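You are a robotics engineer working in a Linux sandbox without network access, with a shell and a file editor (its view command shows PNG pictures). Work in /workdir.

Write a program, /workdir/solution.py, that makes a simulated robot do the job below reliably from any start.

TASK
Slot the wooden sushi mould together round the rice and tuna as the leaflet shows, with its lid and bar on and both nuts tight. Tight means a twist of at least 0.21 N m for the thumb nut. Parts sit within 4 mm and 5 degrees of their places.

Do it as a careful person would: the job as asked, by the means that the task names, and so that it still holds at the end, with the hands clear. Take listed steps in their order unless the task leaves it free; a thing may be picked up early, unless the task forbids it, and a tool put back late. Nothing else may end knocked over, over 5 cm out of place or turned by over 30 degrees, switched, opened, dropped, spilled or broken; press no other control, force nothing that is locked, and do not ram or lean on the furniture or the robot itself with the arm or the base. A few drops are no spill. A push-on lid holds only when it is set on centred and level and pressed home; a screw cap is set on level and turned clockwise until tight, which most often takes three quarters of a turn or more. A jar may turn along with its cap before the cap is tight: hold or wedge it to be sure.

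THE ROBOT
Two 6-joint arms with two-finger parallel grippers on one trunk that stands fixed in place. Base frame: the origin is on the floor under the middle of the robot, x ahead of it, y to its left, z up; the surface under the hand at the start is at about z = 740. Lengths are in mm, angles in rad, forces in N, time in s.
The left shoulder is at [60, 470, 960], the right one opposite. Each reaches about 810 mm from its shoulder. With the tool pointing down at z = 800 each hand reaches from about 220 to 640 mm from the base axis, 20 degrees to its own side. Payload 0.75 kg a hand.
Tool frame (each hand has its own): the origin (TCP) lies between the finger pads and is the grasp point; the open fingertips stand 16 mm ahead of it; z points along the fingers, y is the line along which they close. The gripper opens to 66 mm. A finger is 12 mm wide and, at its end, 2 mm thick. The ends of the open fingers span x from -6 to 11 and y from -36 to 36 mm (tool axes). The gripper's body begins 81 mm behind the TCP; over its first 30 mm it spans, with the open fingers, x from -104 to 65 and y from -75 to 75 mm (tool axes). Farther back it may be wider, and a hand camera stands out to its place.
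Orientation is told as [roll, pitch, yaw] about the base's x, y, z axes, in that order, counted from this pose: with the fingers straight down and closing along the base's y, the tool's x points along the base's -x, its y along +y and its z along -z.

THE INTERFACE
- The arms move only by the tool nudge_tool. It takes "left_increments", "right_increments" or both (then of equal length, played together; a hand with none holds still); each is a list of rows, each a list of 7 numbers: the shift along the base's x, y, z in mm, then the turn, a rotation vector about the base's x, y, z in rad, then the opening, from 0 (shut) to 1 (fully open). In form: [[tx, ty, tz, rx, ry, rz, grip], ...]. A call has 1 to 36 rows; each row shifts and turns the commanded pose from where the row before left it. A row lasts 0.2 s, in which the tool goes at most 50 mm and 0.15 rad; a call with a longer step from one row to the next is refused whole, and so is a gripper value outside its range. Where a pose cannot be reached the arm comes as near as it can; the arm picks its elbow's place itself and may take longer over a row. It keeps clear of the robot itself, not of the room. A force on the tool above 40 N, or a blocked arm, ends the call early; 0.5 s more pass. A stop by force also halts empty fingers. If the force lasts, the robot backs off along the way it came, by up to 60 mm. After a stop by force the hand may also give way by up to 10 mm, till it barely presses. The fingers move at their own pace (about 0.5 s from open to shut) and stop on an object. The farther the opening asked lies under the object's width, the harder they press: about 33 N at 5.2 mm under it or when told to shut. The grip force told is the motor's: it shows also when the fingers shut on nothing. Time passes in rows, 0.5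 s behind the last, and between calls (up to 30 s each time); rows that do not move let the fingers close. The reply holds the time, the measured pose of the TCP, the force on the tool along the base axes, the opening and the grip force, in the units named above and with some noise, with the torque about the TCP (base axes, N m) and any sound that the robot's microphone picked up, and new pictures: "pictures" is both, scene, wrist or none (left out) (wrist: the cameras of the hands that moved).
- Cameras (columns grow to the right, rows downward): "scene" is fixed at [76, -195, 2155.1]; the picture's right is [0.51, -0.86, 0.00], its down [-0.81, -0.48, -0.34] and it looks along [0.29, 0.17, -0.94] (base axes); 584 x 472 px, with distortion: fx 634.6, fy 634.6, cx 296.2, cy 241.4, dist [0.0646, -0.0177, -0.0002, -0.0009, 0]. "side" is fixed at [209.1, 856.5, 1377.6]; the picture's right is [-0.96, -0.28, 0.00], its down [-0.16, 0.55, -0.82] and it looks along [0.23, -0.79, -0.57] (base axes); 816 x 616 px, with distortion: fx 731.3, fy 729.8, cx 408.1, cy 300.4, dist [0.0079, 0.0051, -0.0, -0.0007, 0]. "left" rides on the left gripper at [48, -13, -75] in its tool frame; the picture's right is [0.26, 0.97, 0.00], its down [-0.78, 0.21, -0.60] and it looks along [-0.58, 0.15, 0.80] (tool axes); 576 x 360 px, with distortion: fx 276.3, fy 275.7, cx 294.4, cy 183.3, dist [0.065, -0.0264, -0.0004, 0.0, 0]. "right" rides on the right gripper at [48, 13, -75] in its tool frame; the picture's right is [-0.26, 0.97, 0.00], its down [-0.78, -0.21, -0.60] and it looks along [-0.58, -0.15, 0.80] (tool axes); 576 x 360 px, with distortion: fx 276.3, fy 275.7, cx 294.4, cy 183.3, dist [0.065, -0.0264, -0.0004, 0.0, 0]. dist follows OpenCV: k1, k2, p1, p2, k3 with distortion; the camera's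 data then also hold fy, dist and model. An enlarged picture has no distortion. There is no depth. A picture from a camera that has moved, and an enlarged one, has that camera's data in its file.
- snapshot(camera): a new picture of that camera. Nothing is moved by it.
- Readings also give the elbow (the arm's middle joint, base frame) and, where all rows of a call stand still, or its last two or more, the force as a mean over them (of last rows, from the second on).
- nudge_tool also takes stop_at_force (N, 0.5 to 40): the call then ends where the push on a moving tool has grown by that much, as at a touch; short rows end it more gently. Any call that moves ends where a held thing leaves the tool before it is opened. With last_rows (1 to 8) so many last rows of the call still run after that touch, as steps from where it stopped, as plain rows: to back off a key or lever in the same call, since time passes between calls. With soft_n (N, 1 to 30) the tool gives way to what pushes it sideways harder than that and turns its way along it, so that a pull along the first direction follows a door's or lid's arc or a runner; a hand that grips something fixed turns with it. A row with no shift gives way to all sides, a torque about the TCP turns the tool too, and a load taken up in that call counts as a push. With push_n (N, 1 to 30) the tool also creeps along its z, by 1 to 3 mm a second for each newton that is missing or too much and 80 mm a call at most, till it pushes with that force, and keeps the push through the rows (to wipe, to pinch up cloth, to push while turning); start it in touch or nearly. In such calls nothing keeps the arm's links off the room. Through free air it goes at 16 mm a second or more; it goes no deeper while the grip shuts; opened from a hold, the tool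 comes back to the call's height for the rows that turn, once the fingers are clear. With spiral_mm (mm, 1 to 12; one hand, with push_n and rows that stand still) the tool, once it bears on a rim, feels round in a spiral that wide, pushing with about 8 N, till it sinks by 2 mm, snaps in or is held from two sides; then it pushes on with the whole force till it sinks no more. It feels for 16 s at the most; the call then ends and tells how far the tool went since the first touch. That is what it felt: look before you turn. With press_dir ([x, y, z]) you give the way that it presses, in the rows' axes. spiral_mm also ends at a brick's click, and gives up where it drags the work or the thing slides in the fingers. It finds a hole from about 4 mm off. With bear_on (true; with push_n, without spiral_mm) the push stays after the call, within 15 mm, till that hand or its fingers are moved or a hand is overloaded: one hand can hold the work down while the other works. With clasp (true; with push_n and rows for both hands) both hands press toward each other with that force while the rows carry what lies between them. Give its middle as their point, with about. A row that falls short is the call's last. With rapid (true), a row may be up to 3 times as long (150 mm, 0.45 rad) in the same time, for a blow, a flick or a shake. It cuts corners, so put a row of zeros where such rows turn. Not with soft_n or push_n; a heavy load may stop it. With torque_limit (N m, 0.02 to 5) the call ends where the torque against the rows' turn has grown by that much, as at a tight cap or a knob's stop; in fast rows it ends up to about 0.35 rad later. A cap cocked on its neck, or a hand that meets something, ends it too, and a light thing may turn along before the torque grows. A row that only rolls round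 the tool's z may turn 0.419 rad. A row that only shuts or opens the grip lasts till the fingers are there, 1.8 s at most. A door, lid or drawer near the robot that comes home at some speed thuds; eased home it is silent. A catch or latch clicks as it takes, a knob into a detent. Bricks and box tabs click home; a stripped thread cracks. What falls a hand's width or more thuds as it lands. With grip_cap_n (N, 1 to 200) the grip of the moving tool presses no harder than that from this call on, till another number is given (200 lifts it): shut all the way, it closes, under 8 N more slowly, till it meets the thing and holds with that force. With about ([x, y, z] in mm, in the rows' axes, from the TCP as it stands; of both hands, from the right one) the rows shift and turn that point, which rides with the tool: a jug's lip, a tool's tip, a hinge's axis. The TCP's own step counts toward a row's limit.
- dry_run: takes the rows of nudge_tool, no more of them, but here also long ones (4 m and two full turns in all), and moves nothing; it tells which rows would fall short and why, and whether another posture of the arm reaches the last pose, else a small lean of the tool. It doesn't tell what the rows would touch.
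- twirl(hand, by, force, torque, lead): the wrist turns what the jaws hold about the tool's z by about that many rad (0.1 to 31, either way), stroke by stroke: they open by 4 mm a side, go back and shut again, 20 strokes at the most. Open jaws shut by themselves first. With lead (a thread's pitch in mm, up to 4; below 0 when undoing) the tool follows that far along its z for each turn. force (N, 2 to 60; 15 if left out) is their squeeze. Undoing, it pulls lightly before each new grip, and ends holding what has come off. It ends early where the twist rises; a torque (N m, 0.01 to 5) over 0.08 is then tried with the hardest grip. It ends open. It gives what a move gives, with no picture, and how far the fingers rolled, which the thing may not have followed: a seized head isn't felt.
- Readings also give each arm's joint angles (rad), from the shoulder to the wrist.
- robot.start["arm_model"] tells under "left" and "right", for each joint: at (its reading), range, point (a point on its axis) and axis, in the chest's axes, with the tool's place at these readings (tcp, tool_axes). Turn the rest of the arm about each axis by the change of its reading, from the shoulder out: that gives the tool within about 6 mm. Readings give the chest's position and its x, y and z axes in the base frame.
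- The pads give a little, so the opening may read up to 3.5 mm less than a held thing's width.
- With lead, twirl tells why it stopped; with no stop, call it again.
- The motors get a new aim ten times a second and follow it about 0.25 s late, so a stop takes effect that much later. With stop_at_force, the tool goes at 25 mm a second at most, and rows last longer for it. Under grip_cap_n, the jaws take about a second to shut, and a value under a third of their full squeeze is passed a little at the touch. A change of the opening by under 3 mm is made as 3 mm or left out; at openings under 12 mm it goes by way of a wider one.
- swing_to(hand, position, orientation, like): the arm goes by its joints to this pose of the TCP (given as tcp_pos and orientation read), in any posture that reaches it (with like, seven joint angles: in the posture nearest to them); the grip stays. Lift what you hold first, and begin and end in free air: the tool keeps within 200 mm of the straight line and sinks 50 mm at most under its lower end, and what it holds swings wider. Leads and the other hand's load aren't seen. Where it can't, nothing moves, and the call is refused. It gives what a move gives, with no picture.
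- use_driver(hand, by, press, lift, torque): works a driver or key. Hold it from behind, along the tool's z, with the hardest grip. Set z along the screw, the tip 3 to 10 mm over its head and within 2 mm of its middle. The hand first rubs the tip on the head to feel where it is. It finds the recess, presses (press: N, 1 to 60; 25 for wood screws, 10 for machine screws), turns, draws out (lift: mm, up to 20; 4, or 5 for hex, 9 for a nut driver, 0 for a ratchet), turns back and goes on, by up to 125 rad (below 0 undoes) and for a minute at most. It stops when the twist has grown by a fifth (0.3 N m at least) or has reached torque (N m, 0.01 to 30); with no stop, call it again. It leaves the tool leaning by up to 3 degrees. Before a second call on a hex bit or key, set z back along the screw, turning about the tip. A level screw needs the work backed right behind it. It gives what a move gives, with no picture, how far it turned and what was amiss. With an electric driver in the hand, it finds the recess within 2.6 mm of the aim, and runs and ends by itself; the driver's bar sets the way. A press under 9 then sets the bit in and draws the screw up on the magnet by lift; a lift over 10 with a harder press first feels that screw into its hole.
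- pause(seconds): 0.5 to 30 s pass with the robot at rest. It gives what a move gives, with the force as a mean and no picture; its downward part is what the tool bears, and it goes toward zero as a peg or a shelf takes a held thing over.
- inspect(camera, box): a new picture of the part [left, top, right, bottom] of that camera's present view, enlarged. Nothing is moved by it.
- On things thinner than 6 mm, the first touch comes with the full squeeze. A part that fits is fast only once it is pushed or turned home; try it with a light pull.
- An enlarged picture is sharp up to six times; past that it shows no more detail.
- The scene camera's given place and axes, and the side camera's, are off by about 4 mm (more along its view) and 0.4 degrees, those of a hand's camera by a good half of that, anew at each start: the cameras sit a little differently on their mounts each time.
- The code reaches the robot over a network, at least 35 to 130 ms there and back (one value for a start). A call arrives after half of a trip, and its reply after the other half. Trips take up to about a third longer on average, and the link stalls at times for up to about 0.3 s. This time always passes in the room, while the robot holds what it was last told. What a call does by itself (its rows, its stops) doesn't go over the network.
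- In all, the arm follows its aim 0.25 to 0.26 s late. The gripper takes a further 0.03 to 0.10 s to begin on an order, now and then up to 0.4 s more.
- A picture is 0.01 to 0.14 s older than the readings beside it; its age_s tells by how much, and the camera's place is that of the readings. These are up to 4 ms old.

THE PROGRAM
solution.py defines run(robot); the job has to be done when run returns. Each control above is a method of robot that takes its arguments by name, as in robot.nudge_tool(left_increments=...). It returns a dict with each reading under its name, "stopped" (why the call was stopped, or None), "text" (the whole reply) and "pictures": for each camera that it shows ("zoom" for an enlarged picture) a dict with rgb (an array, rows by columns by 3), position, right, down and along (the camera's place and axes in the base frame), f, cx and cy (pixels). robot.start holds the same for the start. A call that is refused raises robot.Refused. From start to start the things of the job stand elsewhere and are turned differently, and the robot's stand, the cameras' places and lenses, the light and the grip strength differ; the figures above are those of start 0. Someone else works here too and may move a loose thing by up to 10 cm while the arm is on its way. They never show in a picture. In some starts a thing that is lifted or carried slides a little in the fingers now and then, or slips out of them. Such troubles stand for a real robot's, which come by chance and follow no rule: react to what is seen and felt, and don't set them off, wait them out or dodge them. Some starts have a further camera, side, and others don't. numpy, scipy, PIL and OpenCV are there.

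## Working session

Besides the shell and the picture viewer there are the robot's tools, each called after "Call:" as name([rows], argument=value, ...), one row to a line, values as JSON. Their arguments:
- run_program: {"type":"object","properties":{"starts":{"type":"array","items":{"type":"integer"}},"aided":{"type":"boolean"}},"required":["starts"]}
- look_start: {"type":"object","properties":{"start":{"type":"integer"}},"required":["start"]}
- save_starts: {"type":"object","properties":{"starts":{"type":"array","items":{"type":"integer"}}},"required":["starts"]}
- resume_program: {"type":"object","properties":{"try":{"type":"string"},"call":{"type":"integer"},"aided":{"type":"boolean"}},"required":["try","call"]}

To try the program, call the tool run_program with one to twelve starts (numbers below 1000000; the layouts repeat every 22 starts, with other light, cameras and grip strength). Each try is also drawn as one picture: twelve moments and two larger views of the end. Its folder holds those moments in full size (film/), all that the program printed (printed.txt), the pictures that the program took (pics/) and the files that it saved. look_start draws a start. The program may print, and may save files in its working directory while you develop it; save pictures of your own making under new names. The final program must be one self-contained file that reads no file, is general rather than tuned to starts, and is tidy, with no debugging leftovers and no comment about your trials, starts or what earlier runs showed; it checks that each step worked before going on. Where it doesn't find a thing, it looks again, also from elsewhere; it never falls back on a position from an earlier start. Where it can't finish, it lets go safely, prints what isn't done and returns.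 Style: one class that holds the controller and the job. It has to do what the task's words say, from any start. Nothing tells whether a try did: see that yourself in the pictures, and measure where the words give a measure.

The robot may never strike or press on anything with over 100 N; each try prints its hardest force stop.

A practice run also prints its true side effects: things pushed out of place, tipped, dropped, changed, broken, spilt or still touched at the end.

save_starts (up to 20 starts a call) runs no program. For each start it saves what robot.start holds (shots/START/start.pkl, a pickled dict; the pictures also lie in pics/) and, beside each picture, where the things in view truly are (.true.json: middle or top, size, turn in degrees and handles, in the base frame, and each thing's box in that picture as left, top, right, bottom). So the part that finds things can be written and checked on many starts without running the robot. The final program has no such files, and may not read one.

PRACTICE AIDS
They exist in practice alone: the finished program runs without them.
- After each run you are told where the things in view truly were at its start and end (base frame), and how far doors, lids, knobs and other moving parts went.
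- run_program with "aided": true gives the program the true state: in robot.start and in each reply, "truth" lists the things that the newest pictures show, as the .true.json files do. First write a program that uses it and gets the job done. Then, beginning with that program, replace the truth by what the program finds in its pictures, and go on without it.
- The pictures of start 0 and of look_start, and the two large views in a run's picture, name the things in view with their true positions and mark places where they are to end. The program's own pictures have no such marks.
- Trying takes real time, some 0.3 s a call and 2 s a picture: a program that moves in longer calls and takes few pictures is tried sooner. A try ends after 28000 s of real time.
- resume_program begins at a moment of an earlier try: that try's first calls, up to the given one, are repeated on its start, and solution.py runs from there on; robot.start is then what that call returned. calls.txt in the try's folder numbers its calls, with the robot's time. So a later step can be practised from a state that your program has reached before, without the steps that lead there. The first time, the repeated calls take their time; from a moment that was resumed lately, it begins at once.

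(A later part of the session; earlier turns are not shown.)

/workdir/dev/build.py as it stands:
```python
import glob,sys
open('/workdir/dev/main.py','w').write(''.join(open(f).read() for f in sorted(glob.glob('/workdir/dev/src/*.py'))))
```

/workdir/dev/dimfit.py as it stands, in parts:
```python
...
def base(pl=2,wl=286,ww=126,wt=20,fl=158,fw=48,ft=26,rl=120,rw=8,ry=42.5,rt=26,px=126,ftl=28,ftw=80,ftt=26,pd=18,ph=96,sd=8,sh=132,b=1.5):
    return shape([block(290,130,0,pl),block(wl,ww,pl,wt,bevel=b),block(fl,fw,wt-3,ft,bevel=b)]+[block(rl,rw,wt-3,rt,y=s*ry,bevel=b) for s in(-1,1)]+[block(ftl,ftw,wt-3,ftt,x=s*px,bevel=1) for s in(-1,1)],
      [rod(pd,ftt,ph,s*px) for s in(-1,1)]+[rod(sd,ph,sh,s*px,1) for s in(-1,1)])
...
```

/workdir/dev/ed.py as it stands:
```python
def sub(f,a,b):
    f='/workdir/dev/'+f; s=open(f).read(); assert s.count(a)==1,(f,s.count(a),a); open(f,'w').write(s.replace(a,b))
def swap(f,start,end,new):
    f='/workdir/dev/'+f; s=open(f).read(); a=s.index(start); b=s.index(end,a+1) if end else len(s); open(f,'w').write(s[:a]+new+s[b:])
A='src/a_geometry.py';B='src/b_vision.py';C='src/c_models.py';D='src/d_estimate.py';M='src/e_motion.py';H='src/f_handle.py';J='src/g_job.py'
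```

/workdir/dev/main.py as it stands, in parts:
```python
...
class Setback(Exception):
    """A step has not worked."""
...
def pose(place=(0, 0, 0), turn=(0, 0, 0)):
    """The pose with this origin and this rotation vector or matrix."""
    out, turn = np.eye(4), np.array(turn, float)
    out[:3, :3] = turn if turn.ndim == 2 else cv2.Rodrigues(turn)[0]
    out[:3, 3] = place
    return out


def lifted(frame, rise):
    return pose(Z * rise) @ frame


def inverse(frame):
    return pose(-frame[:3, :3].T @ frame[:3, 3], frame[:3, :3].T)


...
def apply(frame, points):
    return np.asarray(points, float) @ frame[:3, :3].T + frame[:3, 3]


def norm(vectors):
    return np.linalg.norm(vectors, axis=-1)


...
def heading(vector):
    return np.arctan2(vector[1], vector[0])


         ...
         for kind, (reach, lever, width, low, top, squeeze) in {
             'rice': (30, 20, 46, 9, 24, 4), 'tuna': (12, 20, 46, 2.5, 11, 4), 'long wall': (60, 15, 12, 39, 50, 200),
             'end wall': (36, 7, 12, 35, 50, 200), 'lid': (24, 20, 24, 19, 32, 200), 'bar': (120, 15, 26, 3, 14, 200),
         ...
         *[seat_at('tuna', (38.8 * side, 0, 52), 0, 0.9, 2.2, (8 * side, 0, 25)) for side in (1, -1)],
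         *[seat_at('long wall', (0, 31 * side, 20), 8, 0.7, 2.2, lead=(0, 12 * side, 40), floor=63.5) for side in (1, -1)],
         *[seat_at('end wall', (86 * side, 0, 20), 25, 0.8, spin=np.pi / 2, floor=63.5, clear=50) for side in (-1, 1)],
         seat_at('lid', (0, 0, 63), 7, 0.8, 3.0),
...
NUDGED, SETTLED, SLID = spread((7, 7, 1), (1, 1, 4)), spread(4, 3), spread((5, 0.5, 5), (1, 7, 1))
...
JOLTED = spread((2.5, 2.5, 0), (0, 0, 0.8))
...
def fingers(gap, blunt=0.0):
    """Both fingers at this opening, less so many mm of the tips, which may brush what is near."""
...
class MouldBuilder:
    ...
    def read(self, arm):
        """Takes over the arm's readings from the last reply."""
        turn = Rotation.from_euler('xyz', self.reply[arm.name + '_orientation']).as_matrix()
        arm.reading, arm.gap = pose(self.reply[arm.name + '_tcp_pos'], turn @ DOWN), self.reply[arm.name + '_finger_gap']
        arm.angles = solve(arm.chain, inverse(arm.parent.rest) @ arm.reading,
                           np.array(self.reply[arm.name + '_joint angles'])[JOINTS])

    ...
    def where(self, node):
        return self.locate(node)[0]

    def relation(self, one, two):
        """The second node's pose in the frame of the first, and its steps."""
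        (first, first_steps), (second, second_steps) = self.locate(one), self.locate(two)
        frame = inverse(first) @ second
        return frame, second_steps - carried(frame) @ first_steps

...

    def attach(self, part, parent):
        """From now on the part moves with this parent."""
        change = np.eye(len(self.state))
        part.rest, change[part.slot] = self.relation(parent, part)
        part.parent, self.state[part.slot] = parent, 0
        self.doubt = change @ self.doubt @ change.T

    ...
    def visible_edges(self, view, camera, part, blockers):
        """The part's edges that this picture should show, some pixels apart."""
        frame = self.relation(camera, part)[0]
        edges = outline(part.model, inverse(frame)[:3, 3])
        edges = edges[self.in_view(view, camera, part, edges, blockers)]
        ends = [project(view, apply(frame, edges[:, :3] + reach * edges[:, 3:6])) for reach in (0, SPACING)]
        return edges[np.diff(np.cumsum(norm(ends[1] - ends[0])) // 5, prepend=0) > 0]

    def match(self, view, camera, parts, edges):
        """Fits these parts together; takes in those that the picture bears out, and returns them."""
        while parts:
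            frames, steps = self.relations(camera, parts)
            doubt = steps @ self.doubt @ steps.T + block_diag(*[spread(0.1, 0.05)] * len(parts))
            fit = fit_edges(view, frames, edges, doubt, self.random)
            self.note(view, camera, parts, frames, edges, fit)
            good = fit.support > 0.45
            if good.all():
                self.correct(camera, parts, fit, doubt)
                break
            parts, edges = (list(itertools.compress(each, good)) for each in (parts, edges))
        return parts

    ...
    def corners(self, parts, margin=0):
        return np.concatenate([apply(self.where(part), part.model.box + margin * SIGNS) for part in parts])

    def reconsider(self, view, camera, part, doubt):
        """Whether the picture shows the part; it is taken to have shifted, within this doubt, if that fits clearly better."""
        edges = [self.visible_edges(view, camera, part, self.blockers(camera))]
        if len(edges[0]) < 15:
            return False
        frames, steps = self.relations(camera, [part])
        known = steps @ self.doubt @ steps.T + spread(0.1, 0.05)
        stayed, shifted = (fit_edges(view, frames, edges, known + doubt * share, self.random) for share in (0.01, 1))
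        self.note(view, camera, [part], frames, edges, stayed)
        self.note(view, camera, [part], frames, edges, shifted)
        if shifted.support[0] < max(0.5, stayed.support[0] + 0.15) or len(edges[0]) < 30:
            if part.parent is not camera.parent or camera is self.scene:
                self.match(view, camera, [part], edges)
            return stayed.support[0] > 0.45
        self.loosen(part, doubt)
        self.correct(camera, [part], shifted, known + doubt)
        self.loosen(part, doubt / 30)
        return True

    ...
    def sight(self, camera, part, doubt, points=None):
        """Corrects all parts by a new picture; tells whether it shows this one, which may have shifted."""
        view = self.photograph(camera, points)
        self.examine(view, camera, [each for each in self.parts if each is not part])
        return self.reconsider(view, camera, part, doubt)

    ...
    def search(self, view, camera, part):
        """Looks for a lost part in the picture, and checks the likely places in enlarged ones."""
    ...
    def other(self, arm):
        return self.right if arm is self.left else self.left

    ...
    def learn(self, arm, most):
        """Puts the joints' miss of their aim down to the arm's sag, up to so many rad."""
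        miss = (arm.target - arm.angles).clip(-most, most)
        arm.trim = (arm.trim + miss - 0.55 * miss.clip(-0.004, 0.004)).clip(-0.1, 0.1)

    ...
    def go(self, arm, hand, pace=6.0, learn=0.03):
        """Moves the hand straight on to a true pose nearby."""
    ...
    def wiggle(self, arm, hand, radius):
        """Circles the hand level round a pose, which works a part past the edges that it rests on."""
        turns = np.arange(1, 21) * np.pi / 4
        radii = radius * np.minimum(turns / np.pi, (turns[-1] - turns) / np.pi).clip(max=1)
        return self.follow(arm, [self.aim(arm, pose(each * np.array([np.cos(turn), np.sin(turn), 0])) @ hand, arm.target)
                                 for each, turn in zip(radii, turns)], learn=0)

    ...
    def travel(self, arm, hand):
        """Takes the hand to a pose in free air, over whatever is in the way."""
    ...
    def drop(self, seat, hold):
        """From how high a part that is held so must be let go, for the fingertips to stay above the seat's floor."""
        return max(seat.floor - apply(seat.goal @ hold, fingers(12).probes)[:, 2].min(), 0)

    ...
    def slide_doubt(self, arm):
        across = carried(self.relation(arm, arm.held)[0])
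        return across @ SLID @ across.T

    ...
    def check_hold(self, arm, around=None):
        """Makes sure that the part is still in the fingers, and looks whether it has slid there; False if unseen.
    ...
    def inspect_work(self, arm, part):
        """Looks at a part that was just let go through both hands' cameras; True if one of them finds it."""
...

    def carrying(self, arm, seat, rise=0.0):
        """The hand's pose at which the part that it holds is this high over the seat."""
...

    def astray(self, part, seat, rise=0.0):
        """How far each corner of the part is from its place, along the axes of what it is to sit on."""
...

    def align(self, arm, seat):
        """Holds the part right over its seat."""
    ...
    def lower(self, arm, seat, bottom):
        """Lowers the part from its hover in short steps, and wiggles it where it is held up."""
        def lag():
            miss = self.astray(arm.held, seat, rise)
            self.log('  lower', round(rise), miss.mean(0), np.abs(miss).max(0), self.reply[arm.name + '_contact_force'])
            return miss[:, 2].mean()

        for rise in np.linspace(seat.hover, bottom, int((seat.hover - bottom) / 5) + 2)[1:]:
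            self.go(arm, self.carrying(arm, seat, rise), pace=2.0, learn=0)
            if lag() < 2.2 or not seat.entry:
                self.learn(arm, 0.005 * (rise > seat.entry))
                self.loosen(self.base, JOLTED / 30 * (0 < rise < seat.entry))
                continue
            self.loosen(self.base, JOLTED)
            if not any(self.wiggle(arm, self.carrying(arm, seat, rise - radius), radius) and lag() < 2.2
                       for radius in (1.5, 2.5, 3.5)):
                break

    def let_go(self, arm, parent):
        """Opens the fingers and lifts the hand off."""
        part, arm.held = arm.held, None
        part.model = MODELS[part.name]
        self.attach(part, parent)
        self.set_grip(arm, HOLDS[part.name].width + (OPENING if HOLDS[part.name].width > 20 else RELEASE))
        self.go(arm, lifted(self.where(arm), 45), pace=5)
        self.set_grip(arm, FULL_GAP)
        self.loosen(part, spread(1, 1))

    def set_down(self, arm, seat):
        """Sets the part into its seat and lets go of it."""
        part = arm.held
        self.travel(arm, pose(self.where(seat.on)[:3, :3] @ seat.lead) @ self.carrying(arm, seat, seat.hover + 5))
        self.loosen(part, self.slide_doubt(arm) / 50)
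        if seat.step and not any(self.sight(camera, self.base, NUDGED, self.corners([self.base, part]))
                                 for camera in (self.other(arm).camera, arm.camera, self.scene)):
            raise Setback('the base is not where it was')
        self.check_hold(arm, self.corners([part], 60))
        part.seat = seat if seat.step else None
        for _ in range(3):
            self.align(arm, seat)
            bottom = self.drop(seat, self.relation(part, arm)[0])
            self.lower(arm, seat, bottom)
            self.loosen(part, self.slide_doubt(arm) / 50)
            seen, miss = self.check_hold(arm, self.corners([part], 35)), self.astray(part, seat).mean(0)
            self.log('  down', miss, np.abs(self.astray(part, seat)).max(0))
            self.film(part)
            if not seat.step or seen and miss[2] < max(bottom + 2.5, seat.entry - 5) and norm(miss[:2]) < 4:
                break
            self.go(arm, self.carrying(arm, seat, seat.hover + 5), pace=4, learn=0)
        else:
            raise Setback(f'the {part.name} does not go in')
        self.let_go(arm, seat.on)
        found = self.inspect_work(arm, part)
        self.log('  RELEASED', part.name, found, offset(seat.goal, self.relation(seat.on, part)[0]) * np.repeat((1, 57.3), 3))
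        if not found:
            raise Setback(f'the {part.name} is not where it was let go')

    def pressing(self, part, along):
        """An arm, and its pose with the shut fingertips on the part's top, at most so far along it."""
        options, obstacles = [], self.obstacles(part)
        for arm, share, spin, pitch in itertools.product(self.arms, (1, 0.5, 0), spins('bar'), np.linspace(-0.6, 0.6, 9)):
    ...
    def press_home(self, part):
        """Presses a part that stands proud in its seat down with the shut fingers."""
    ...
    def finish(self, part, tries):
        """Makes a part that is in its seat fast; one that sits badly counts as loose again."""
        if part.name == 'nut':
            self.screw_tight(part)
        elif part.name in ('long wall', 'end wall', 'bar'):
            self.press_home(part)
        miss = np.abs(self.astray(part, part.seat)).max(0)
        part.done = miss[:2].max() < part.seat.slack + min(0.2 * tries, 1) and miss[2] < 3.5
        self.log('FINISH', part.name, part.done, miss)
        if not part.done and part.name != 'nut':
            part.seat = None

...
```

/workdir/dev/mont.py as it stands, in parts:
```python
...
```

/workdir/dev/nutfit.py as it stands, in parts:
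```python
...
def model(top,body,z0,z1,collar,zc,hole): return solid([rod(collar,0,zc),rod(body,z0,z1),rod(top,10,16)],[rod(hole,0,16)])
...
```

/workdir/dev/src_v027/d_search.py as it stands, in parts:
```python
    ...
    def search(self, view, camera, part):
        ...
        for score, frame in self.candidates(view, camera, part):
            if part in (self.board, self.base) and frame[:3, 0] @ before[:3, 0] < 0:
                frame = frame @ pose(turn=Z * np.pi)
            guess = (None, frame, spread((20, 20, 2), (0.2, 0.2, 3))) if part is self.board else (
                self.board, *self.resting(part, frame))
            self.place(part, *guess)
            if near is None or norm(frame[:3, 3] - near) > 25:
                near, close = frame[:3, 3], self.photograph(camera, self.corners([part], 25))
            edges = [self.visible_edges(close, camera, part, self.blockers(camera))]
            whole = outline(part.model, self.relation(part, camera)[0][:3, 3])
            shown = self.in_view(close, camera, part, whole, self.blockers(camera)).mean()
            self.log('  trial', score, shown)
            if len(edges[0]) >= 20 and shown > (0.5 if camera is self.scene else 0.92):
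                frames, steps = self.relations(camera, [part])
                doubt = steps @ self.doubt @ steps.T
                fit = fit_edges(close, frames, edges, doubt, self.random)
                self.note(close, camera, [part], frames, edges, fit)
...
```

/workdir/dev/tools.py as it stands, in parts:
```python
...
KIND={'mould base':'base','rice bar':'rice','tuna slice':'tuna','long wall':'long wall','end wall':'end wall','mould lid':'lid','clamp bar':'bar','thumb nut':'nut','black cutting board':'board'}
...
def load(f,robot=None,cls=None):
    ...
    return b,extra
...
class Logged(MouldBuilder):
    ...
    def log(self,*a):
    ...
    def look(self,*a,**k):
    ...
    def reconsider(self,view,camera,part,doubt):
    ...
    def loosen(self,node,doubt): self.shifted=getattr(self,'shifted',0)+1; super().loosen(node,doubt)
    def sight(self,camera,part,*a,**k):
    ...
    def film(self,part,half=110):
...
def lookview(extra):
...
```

View /tmp/m.png

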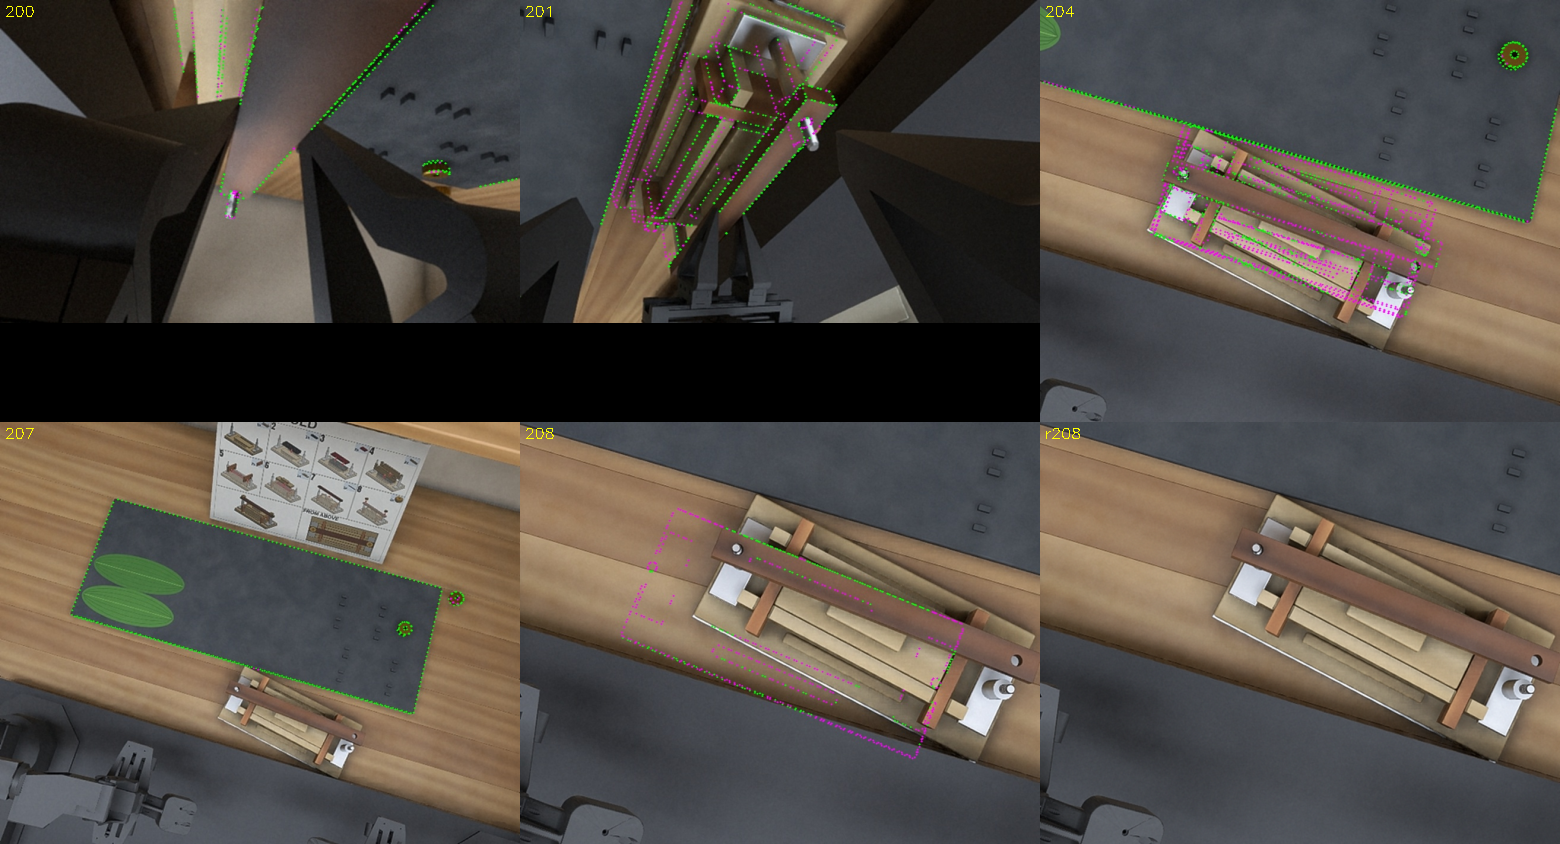

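```bash
cd /workdir
python - <<'E'
import re,numpy as np
for s in (1,4,5,7,8,10,21):
    L=open(f'/workdir/runs/028_start{s}/log.txt').read().split('\n')
    seat=-1; G={}
    for l in L:
        m=re.search(r'MARK seat(\d+)',l)
        if m: seat=int(m[1])
        m=re.search(r'pic \d+ (left|right) ([^|]*)\|',l)
        if m and seat>=0:
            it=[(a,int(b),int(c)) for a,b,c in re.findall(r'([a-z]{3})(\d+)/(\d+)',m[2])]
            if any(a=='bas' and c>80 for a,b,c in it):
                it=[i for i in it if i[0] in('bas','ric','tun') or i[0]=='lon' and seat>=4 or i[0]=='end' and seat>=6 or i[0]=='lid' and seat>=7 or i[0]=='bar' and seat>=8]
                G.setdefault(min(seat//2,4),[]).append(sum(b*c for a,b,c in it)/sum(c for a,b,c in it))
    print(s,*[f"{k}:{np.percentile(v,[3,15,50]).round().astype(int)}" for k,v in sorted(G.items())])
E
grep -h "PRESSED" runs/028_start{1,4,5,7,8,10,21}/log.txt | awk '{print $3}' | sort | uniq -c; grep -h "FINISH.*False" runs/028_*/log.txt
```

```text
1 0:[59 60 61] 1:[47 51 58] 2:[35 44 56] 3:[60 61 63] 4:[57 61 63]
4 0:[58 62 64] 1:[57 60 64] 2:[40 46 57] 3:[59 60 62] 4:[53 61 64]
5 0:[59 60 64] 1:[53 58 62] 2:[45 49 58] 3:[62 65 66] 4:[58 60 63]
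7 0:[58 60 62] 1:[55 56 61] 2:[31 48 54] 3:[53 57 61] 4:[55 59 63]
8 0:[56 59 64] 1:[58 60 61] 2:[25 40 52] 3:[51 55 66] 4:[58 59 60]
10 0:[53 58 64] 1:[51 53 59] 2:[40 44 53] 3:[51 54 61] 4:[49 56 59]
21 0:[59 61 61] 1:[54 55 63] 2:[39 46 55] 3:[55 59 63] 4:[56 60 62]
      7 bar
     19 end
     15 long
```

```bash
cd /workdir && awk '/MARK seat4/{p=1} /MARK seat6/{p=0} p' runs/028_start8/log.txt | grep -v "travel\|close_in\|hold" | sed -E 's/  +/ /g' | cut -c1-210 | sed -n 8,62p
```

```text
[491] pic 128 left boa87/53 lon50/116 lon57/165 end65/112 tun66/47 tun72/28 | bas59/425 | bas59/425 | bas59/425 | ERR[ 0.1 -0. -0. ] yaw -0.5 tilt 0.1/0
[491] pic 129 right bas47/126 lon62/110 tun62/59 tun59/42 | end65/70 | end72/70 | ERR[-0.3 -0. 0.5] yaw -1.0 tilt 0.8/1
[491] pic 130 left boa88/23 bas62/119 lon67/87 lon59/98 tun87/22 tun70/36 | end75/149 | end68/149 | end75/149 | ERR[-0.3 -0.1 0.4] yaw -1.1 tilt 0.7/1
[495] pic 131 right bas60/138 lon65/102 tun61/39 tun72/47 | end62/70 | end66/70 | ERR[-1. -0.3 0.8] yaw -0.4 tilt 0.1/0
[495] pic 132 left boa88/27 bas48/116 lon66/95 lon57/115 tun86/23 tun62/54 | end71/212 | end72/212 | end64/212 | ERR[ 0.1 -0.4 0.7] yaw -0.4 tilt 0.2/0
[495] align 0 [0.3 0.5 0.8] [0.6 0.2 0.7]
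[497] lower 49 [-0.4 0.4 -0.2] [0.6 0.5 0.2] [1.3, 0.7, 4.1]
[498] lower 44 [0.3 1. 2.7] [0.3 1.1 2.9] [0.2, -0.5, 7.8]
[502] lower 44 [-0.1 0.2 -1.3] [0.4 0.3 1.5] [5.0, 5.5, -4.5]
[504] lower 39 [-0.1 0.2 2.6] [0.4 0.3 2.8] [0.8, -0.5, 6.9]
[508] lower 39 [-0. 0.3 -1.5] [0.4 0.4 1.8] [5.8, 5.7, -3.5]
[509] lower 34 [ 0.1 -0.1 0.8] [0.4 0.2 0.9] [1.5, 2.1, 6.2]
[510] lower 29 [0.1 0.3 1.8] [0.2 0.4 2. ] [0.9, -1.1, 6.3]
[512] lower 24 [-0.2 0.2 1.1] [0.4 0.3 1.3] [0.6, -1.6, 6.7]
[513] lower 19 [ 0.4 -1.8 3.5] [0.7 1.9 3.6] [1.9, -0.3, 10.0]
[517] lower 19 [ 0. -3.6 2.1] [0.2 3.7 2.4] [7.6, 7.3, 0.8]
[518] lower 14 [ 0.3 -5. 5.3] [0.8 5.3 5.8] [2.3, 0.3, 13.7]
[523] lower 14 [ 0.3 -6.3 3.6] [0.9 6.5 4. ] [8.2, 6.8, 2.8]
[528] lower 14 [ 0.3 -6.9 2.1] [1.3 7.3 2.8] [10.4, 8.3, 1.9]
[529] lower 9 [ 0.2 -5.1 2.7] [0.9 5.2 3. ] [2.9, 1.0, 8.2]
[533] lower 9 [-0. -1.9 -1.7] [0.1 2. 1.8] [8.2, 7.4, -1.6]
[533] SHIFTED right end wall [ 1.7 -0.3 2.4 -0.4 -2.9 0.2]
[533] pic 133 right bas63/130 lon24/59 tun60/15 tun62/44 | bas62/130 tun54/15 tun70/44 | end51/67 | end67/67 | ERR[-1.3 0.4 1.1] yaw -0.3 tilt 2.8/2
[533] pic 134 left boa73/46 bas43/194 lon13/122 lon49/122 tun51/45 tun48/48 | boa75/46 lon54/122 tun42/45 tun40/48 | boa75/46 lon63/122 | end73/114 | end71/114 | end72/114 | ERR[-1.3 0.4 0.5] yaw -0.4 tilt 2.4/
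[533] down [ 0.4 -0.8 9.4] [ 0.8 1.9 11.7]
[539] pic 135 left boa79/45 bas44/224 lon15/122 lon55/124 tun30/45 tun12/53 | boa78/45 lon52/124 | end69/147 | end70/147 | end69/147 | ERR[-1.4 -0.1 0.7] yaw -0.5 tilt 2.4/2
[539] pic 136 right boa73/77 bas54/227 lon25/113 lon57/63 tun49/32 tun44/68 | boa74/77 bas53/227 lon53/63 tun46/32 | end72/110 | end84/110 | end69/110 | ERR[-1.6 -0.6 0.4] yaw -0.4 tilt 2.4/2
[539] RELEASED end wall True [ 0.4 0.6 9.4 0. -2.4 0.4]
[550] press 5 [ 0.8 1.4 -9.4] [-1.9, -1.1, 11.8]
[555] press [ 1.5 3. -9.3] [5.9, 8.0, 2.2]
[559] pic 137 left boa78/45 bas55/253 lon61/123 lon62/122 tun41/44 tun4/54 | boa78/45 bas49/253 lon62/123 lon65/122 | end65/148 | end66/148 | end64/148 | ERR[-0.2 -0.4 0. ] yaw -1.2 tilt 1.0/0
[559] pic 138 right boa59/47 bas59/314 bar84/53 lon68/184 lon62/68 tun61/25 tun48/50 | end79/79 | end82/79 | end77/79 | ERR[-0.1 -0.2 0.3] yaw -0.9 tilt 1.1/0
[559] PRESSED end wall True [ 0.2 0.6 0.3 0.9 -0.6 -0.1]
[559] FINISH end wall True [0.8 0.4 1. ]
[559] MARK seat5 call 339
[559] PLAN end wall right cost 1.9 direct [-10.3 0. 48.6] pitch 0.45 roll 0
[565] pic 139 right boa77/114 bas58/114 nut72/40 nut70/50 | end62/82 | end71/82 | end63/82 | ERR[-0.3 -2.4 0.7] yaw -0.2 tilt 0.6/0
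[571] pic 140 right boa88/30 | end72/93 | end73/93 | end74/93 | ERR[-0.3 -2.3 0.7] yaw -0.2 tilt 0.6/0
[574] pic 141 right boa82/18 | end69/89 | end77/89 | end68/89 | ERR[-0.3 -2.3 0.7] yaw -0.2 tilt 0.6/0
[579] pic 142 right boa88/40 | end68/71 | end69/71 | ERR[-1. -2.2 0.6] yaw 0.0 tilt 0.2/1
[579] pic 143 right boa88/40 end63/71 |
[590] pic 144 left boa83/53 lon51/74 lon61/148 end60/74 end67/123 tun26/36 tun7/20 | boa83/53 lon51/74 lon61/148 end61/74 end66/123 | bas58/443 | bas59/443 | bas59/443 | ERR[-0.2 0.1 0. ] yaw -0.7 tilt 0.0/0
[590] pic 145 right boa68/126 bas58/123 lon74/102 tun33/44 tun19/59 | boa70/126 bas56/123 lon75/102 | end69/76 | end75/76 | ERR[0.9 0.3 1.2] yaw 0.1 tilt 0.6/0
[590] pic 146 left boa85/50 bas60/408 lon52/69 lon60/134 end56/68 tun30/32 tun9/18 | boa85/50 bas60/408 lon50/69 lon60/134 end55/68 | end65/114 | end67/114 | end64/114 | ERR[0.7 0.2 1.2] yaw -0.1 tilt 0.6/0
[594] pic 147 right boa47/109 bas61/113 lon76/98 tun23/46 tun15/34 | boa45/109 bas63/113 lon77/98 | bas63/113 lon72/98 | end67/77 | end77/77 | ERR[ 0.8 -0.1 1.8] yaw -0.9 tilt 0.4/0
[594] pic 148 left boa83/66 bas56/494 lon53/102 lon57/164 end66/95 tun28/31 tun2/35 | boa83/66 bas55/494 lon54/102 lon58/164 end64/95 | end71/153 | end67/153 | end64/153 | ERR[0.9 0.3 1.9] yaw -0.8 tilt 0.4/0
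[594] align 0 [2.2 1.2 2.2] [2. 1. 3.4]
[601] pic 149 right boa58/111 bas55/111 lon68/99 tun35/47 tun10/34 | boa56/111 bas55/111 lon68/99 | end65/77 | end75/77 | ERR[ 0.3 -0.2 -0.5] yaw -0.8 tilt 0.1/0
[601] pic 150 left boa78/66 bas54/491 lon51/97 lon59/164 end69/94 tun32/30 tun1/35 | boa78/66 bas54/491 lon52/97 lon59/164 end69/94 | end68/147 | end68/147 | end66/147 | ERR[ 0.3 -0.4 -0.1] yaw -0.8 tilt 0.1/0
[601] align 2 [0.3 0.4 0.6] [0.5 0.2 1. ]
[603] lower 49 [ 0.1 -0.1 0.9] [0.3 0.1 0.9] [0.5, 2.1, 2.5]
[604] lower 44 [ 0.8 -0.3 1.5] [1.1 0.4 1.9] [0.4, 1.8, 3.9]
[606] lower 39 [ 1. -0.6 2.9] [1.4 0.8 3.2] [-0.2, 1.3, 5.9]
[610] lower 39 [ 0.2 -0.1 -1.1] [0.4 0.2 1.2] [1.6, 14.3, -1.2]
[611] lower 34 [0.3 0. 1.3] [0.5 0.1 1.4] [-1.2, -6.6, 4.7]
```

```bash
cd /workdir && cat > dev/track.py <<'E'
import sys; sys.path.insert(0,'/workdir/dev')
from tools import *
import glob,re
# track.py RUN name : true place of a part in the base's frame over time
run,name=sys.argv[1:3]; last=None
marks=[(float(m[1]),m[2]) for m in re.finditer(r'\[(\d+)\] +(RELEASED \w+|PRESSED \w+)',open(f'/workdir/runs/{run}/log.txt').read())]
for f in sorted(glob.glob(f'/workdir/runs/{run}/look/*.pkl')):
    b,e=load(f); T=b.reply.get('truth') or []
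    B=[t for t in T if t['name']=='mould base']
    if not B: continue
    F=inverse(pose(B[0]['centre'],Z*np.radians(B[0]['yaw'])))
    P=sorted([apply(F,t['centre']) for t in T if KIND.get(t['name'])==name and norm(apply(F,t['centre'])[:2])<140],key=lambda p:p[0])
    if not P: continue
    c=np.concatenate(P)
    if last is None or len(c)!=len(last) or np.abs(c-last).max()>1.1:
        print(f[-7:-4],round(b.reply['time']),c,[m for t,m in marks if t<=b.reply['time']+.6][-1:]); last=c
E
for s in 8 1 10; do echo $s; python dev/track.py 028_start$s tuna | awk '$0 ~ /RELEASED|PRESSED/' | tail -7; done; grep -h "RELEASED tuna" runs/028_start{8,1,10}/log.txt
```

```text
8
076 296 [-39.   -0.6  -4.   39.    0.6  -8. ] ['RELEASED tuna']
080 301 [-39.    0.4  -9.   39.    0.6  -9. ] ['RELEASED tuna']
133 533 [-39.1  -2.6  -9.   39.9  -3.4  -9. ] ['PRESSED long']
135 539 [-35.1  -1.8  -9.   40.9  -2.4  -9. ] ['RELEASED end']
151 648 [-35.    0.2  -9.   41.   -0.4  -9. ] ['PRESSED end']
153 655 [-37.   -0.7  -9.   39.9  -2.4  -9. ] ['PRESSED end']
159 704 [-41.   -1.3  -9.   36.   -1.6  -9. ] ['RELEASED end']
1
061 241 [38.   0.3 -9. ] ['RELEASED rice']
070 280 [-48.    0.8  25.   38.    0.3  -8. ] ['RELEASED tuna']
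073 284 [-40.   -1.3  -4.   38.    0.3  -8. ] ['RELEASED tuna']
077 289 [-38.   -0.3  -9.   38.    0.3  -9. ] ['RELEASED tuna']
096 357 [-38.   -2.3  -9.   38.   -2.7  -9. ] ['RELEASED long']
149 598 [-40.   -2.3  -9.   36.   -2.6  -9. ] ['RELEASED end']
184 802 [-40.  -2.  -9.  36.  -1.  -9.] ['RELEASED lid']
10
093 333 [-41.   2.  -3.  38.   0.  -8.] ['RELEASED tuna']
095 335 [-39.   0.  -7.  38.   0.  -9.] ['RELEASED tuna']
110 381 [-39.  -1.  -9.  38.   0.  -9.] ['RELEASED tuna']
112 386 [-40.  -3.  -9.  39.  -2.  -9.] ['RELEASED long']
126 444 [-40.  -1.  -9.  39.  -1.  -9.] ['PRESSED long']
148 532 [-38.  -1.  -9.  40.  -1.  -9.] ['RELEASED end']
173 675 [-41.   -0.7  -9.   35.   -1.4  -9. ] ['RELEASED end']
[250]   RELEASED tuna True [ 1.4  0.5  0.3 -0.   0.8  1.1]
[307]   RELEASED tuna True [ 0.7 -0.1  0.7  0.6 -0.5 -0.1]
[246]   RELEASED tuna True [-0.4  0.   0.4 -0.5  0.8  0. ]
[294]   RELEASED tuna True [-1.8  0.3  0.2  0.8 -0.3  0.1]
[275]   RELEASED tuna True [-0.  -0.6  0.6 -0.8  0.7 -0.2]
[340]   RELEASED tuna True [ 0.7 -1.2  0.6 -0.3 -0.2  0.2]
```

```bash
cd /workdir/dev && cp -r src src_v028 && cat > /tmp/e5.py <<'E'
import sys; sys.path.insert(0,'/workdir/dev')
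from ed import *
S='src/d_search.py'
# ---- the mould as one body
sub(D,'''    def match(self, view, camera, parts, edges):''','''    def whole_edges(self, view, camera, part):
        """The visible edges of a part and of all that is fitted to it, as if they were one solid's."""
        blockers = self.blockers(camera)
        found = self.visible_edges(view, camera, part, blockers)
        for each in self.parts:
            if each.parent is part and each.done:
                edges, frame = self.visible_edges(view, camera, each, blockers), self.relation(part, each)[0]
                found = np.r_[found, np.c_[apply(frame, edges[:, :3]), edges[:, 3:6] @ frame[:3, :3].T,
                                           edges[:, 6] + found[:, 6].max(initial=0) + 1, edges[:, 7] + 0.3]]
        return found

    def match(self, view, camera, parts, edges):''')
sub(D,'''            good = fit.support > 0.45
''','''            # The base and what is on it stand or fall together.
            mould = np.array([len(each) * (self.base in (part, part.parent)) for part, each in zip(parts, edges)])
            good = (fit.support > 0.45) | [part is self.base for part in parts]
            good &= (mould == 0) | (fit.support @ mould > 0.43 * mould.sum())
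''')
sub(D,"        edges = [self.visible_edges(view, camera, part, self.blockers(camera))]\n        if len(edges[0]) < 15:","        edges = [self.whole_edges(view, camera, part)]\n        if len(edges[0]) < 15:")
sub(D,"[each for each in self.parts if each is not part])","[each for each in self.parts if part not in (each, each.parent)])")
sub(D,'''    def attach(self, part, parent):''','''    def jolt(self, share=1.0):
        """Allows for the base's sliding on the table, and its parts' shifting, while something is worked into it."""
        self.loosen(self.base, JOLTED * share)
        for part in self.parts:
            self.loosen(part, SETTLED / 100 * share * part.done)

    def attach(self, part, parent):''')
sub(S,"            edges = [self.visible_edges(close, camera, part, self.blockers(camera))]","            edges = [self.whole_edges(close, camera, part)]")
swap(H,"            if lag() < 2.2 or not seat.entry:","    def let_go(",'''            if lag() < 2.2 or not seat.entry:
                self.learn(arm, 0.005 * (rise > seat.entry))
                self.jolt((0 < rise < seat.entry) / 30)
                continue
            self.jolt()
            if rise + lag() < seat.entry - 10 or not any(
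                    self.wiggle(arm, self.carrying(arm, seat, rise - radius), radius) and lag() < 2.2
                    for radius in (1.5, 2.5, 3.5)):
                break

    def check_base(self, arm):
        """Makes sure where the base is, first of all through the camera of the hand that watches this one."""
        if not any(self.sight(camera, self.base, NUDGED, self.corners([self.base], 20))
                   for camera in (self.other(arm).camera, self.scene, arm.camera)):
            raise Setback('the base is not where it was')

''')
swap(H,"    def set_down(self, arm, seat):","        self.let_go(arm, seat.on)",'''    def set_down(self, arm, seat):
        """Sets the part into its seat and lets go of it."""
        part = arm.held
        self.travel(arm, pose(self.where(seat.on)[:3, :3] @ seat.lead) @ self.carrying(arm, seat, seat.hover + 5))
        self.loosen(part, self.slide_doubt(arm) / 50)
        if seat.step:
            self.check_base(arm)
        self.check_hold(arm, self.corners([part], 60))
        part.seat = seat if seat.step else None
        for _ in range(3):
            self.align(arm, seat)
            self.lower(arm, seat, self.drop(seat, self.relation(part, arm)[0]))
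            if seat.entry:
                self.check_base(arm)
            self.loosen(part, self.slide_doubt(arm) / 50)
            seen, miss = self.check_hold(arm, self.corners([part], 35)), self.astray(part, seat)
            bottom = self.drop(seat, self.relation(part, arm)[0])
            self.log('  down', miss.mean(0), np.abs(miss).max(0), 'bottom', bottom)
            self.film(part)
            deep = miss[:, 2].mean() < bottom + 2.5 or miss[:, 2].max() < seat.entry - 4
            if not seat.step or seen and deep and norm(miss.mean(0)[:2]) < seat.slack + 2:
                break
            self.go(arm, self.carrying(arm, seat, seat.hover + 5), pace=4, learn=0)
        else:
            raise Setback(f'the {part.name} does not go in')
        for _ in range(3):
            # Fingertips below the floor would push the food aside as they open.
            excess = seat.floor - apply(self.relation(seat.on, arm)[0], fingers(12).probes)[:, 2].min()
            self.log('  excess', excess)
            if excess > 0.5:
                self.go(arm, lifted(self.where(arm), excess), pace=0.7, learn=0)
''')
sub(H,'''            self.loosen(self.base, JOLTED)
            found = self.inspect_work(arm, part)''','''            self.jolt()
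            self.check_base(arm)
            found = self.inspect_work(arm, part)''')
sub(J,'''                self.loosen(self.base, JOLTED)
                self.look(self.other(arm).camera, self.corners([self.base]))
''','''                self.jolt()
                self.check_base(arm)
''')
sub(J,'''        self.loosen(self.base, JOLTED)
        found =''','''        self.jolt()
        self.check_base(arm)
        found =''')
sub(C,"lead=(0, 12 * side, 40), floor=63.5)","lead=(0, 12 * side, 40), floor=64.5)")
sub(C,"spin=np.pi / 2, floor=63.5, clear=50)","spin=np.pi / 2, floor=66, clear=50)")
sub(C,"'long wall': (60, 15, 12, 39, 50, 200)","'long wall': (60, 15, 12, 40, 50, 200)")
sub(J,'''        elif part.name in ('long wall', 'end wall', 'bar'):
            self.press_home(part)
''','''        elif part.name == 'bar':
            self.press_home(part)
        elif 'wall' in part.name:
            for wall in [part, *(each for each in self.parts if 'wall' in each.name and each.done)]:
                self.press_home(wall)
''')
E
python /tmp/e5.py && python build.py && cat > /tmp/q5.py <<'E'
import sys; sys.path.insert(0,'/workdir/dev')
from tools import *
import os; os.chdir('/tmp')
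for k in (1,4,9,16):
  out=[]
  for rep in range(4):
    b,e=load('/workdir/runs/028_start3/look/204.pkl'); b.quiet=True; b.random=np.random.default_rng(rep)
    v=lookview(e); t0=time.time()
    r=b.reconsider(v,b.scene,b.base,NUDGED*k)
    out.append((bool(r),apply(b.where(b.base),b.base.model.middle).round().tolist()[:2],round(np.degrees(heading(b.where(b.base)[:,0])))))
  print(k,out,round(time.time()-t0,1))
E
OMP_NUM_THREADS=1 python /tmp/q5.py
```

```text
1 [(False, [284.0, -24.0], 90), (False, [284.0, -24.0], 90), (False, [284.0, -24.0], 90), (False, [284.0, -24.0], 90)] 0.5
4 [(True, [263.0, -25.0], 79), (True, [263.0, -24.0], 79), (True, [263.0, -25.0], 79), (True, [263.0, -25.0], 79)] 0.7
9 [(True, [263.0, -25.0], 79), (True, [263.0, -25.0], 79), (True, [263.0, -25.0], 79), (True, [263.0, -25.0], 79)] 0.4
16 [(True, [263.0, -25.0], 79), (True, [263.0, -25.0], 79), (True, [263.0, -25.0], 79), (True, [263.0, -25.0], 79)] 0.4
```

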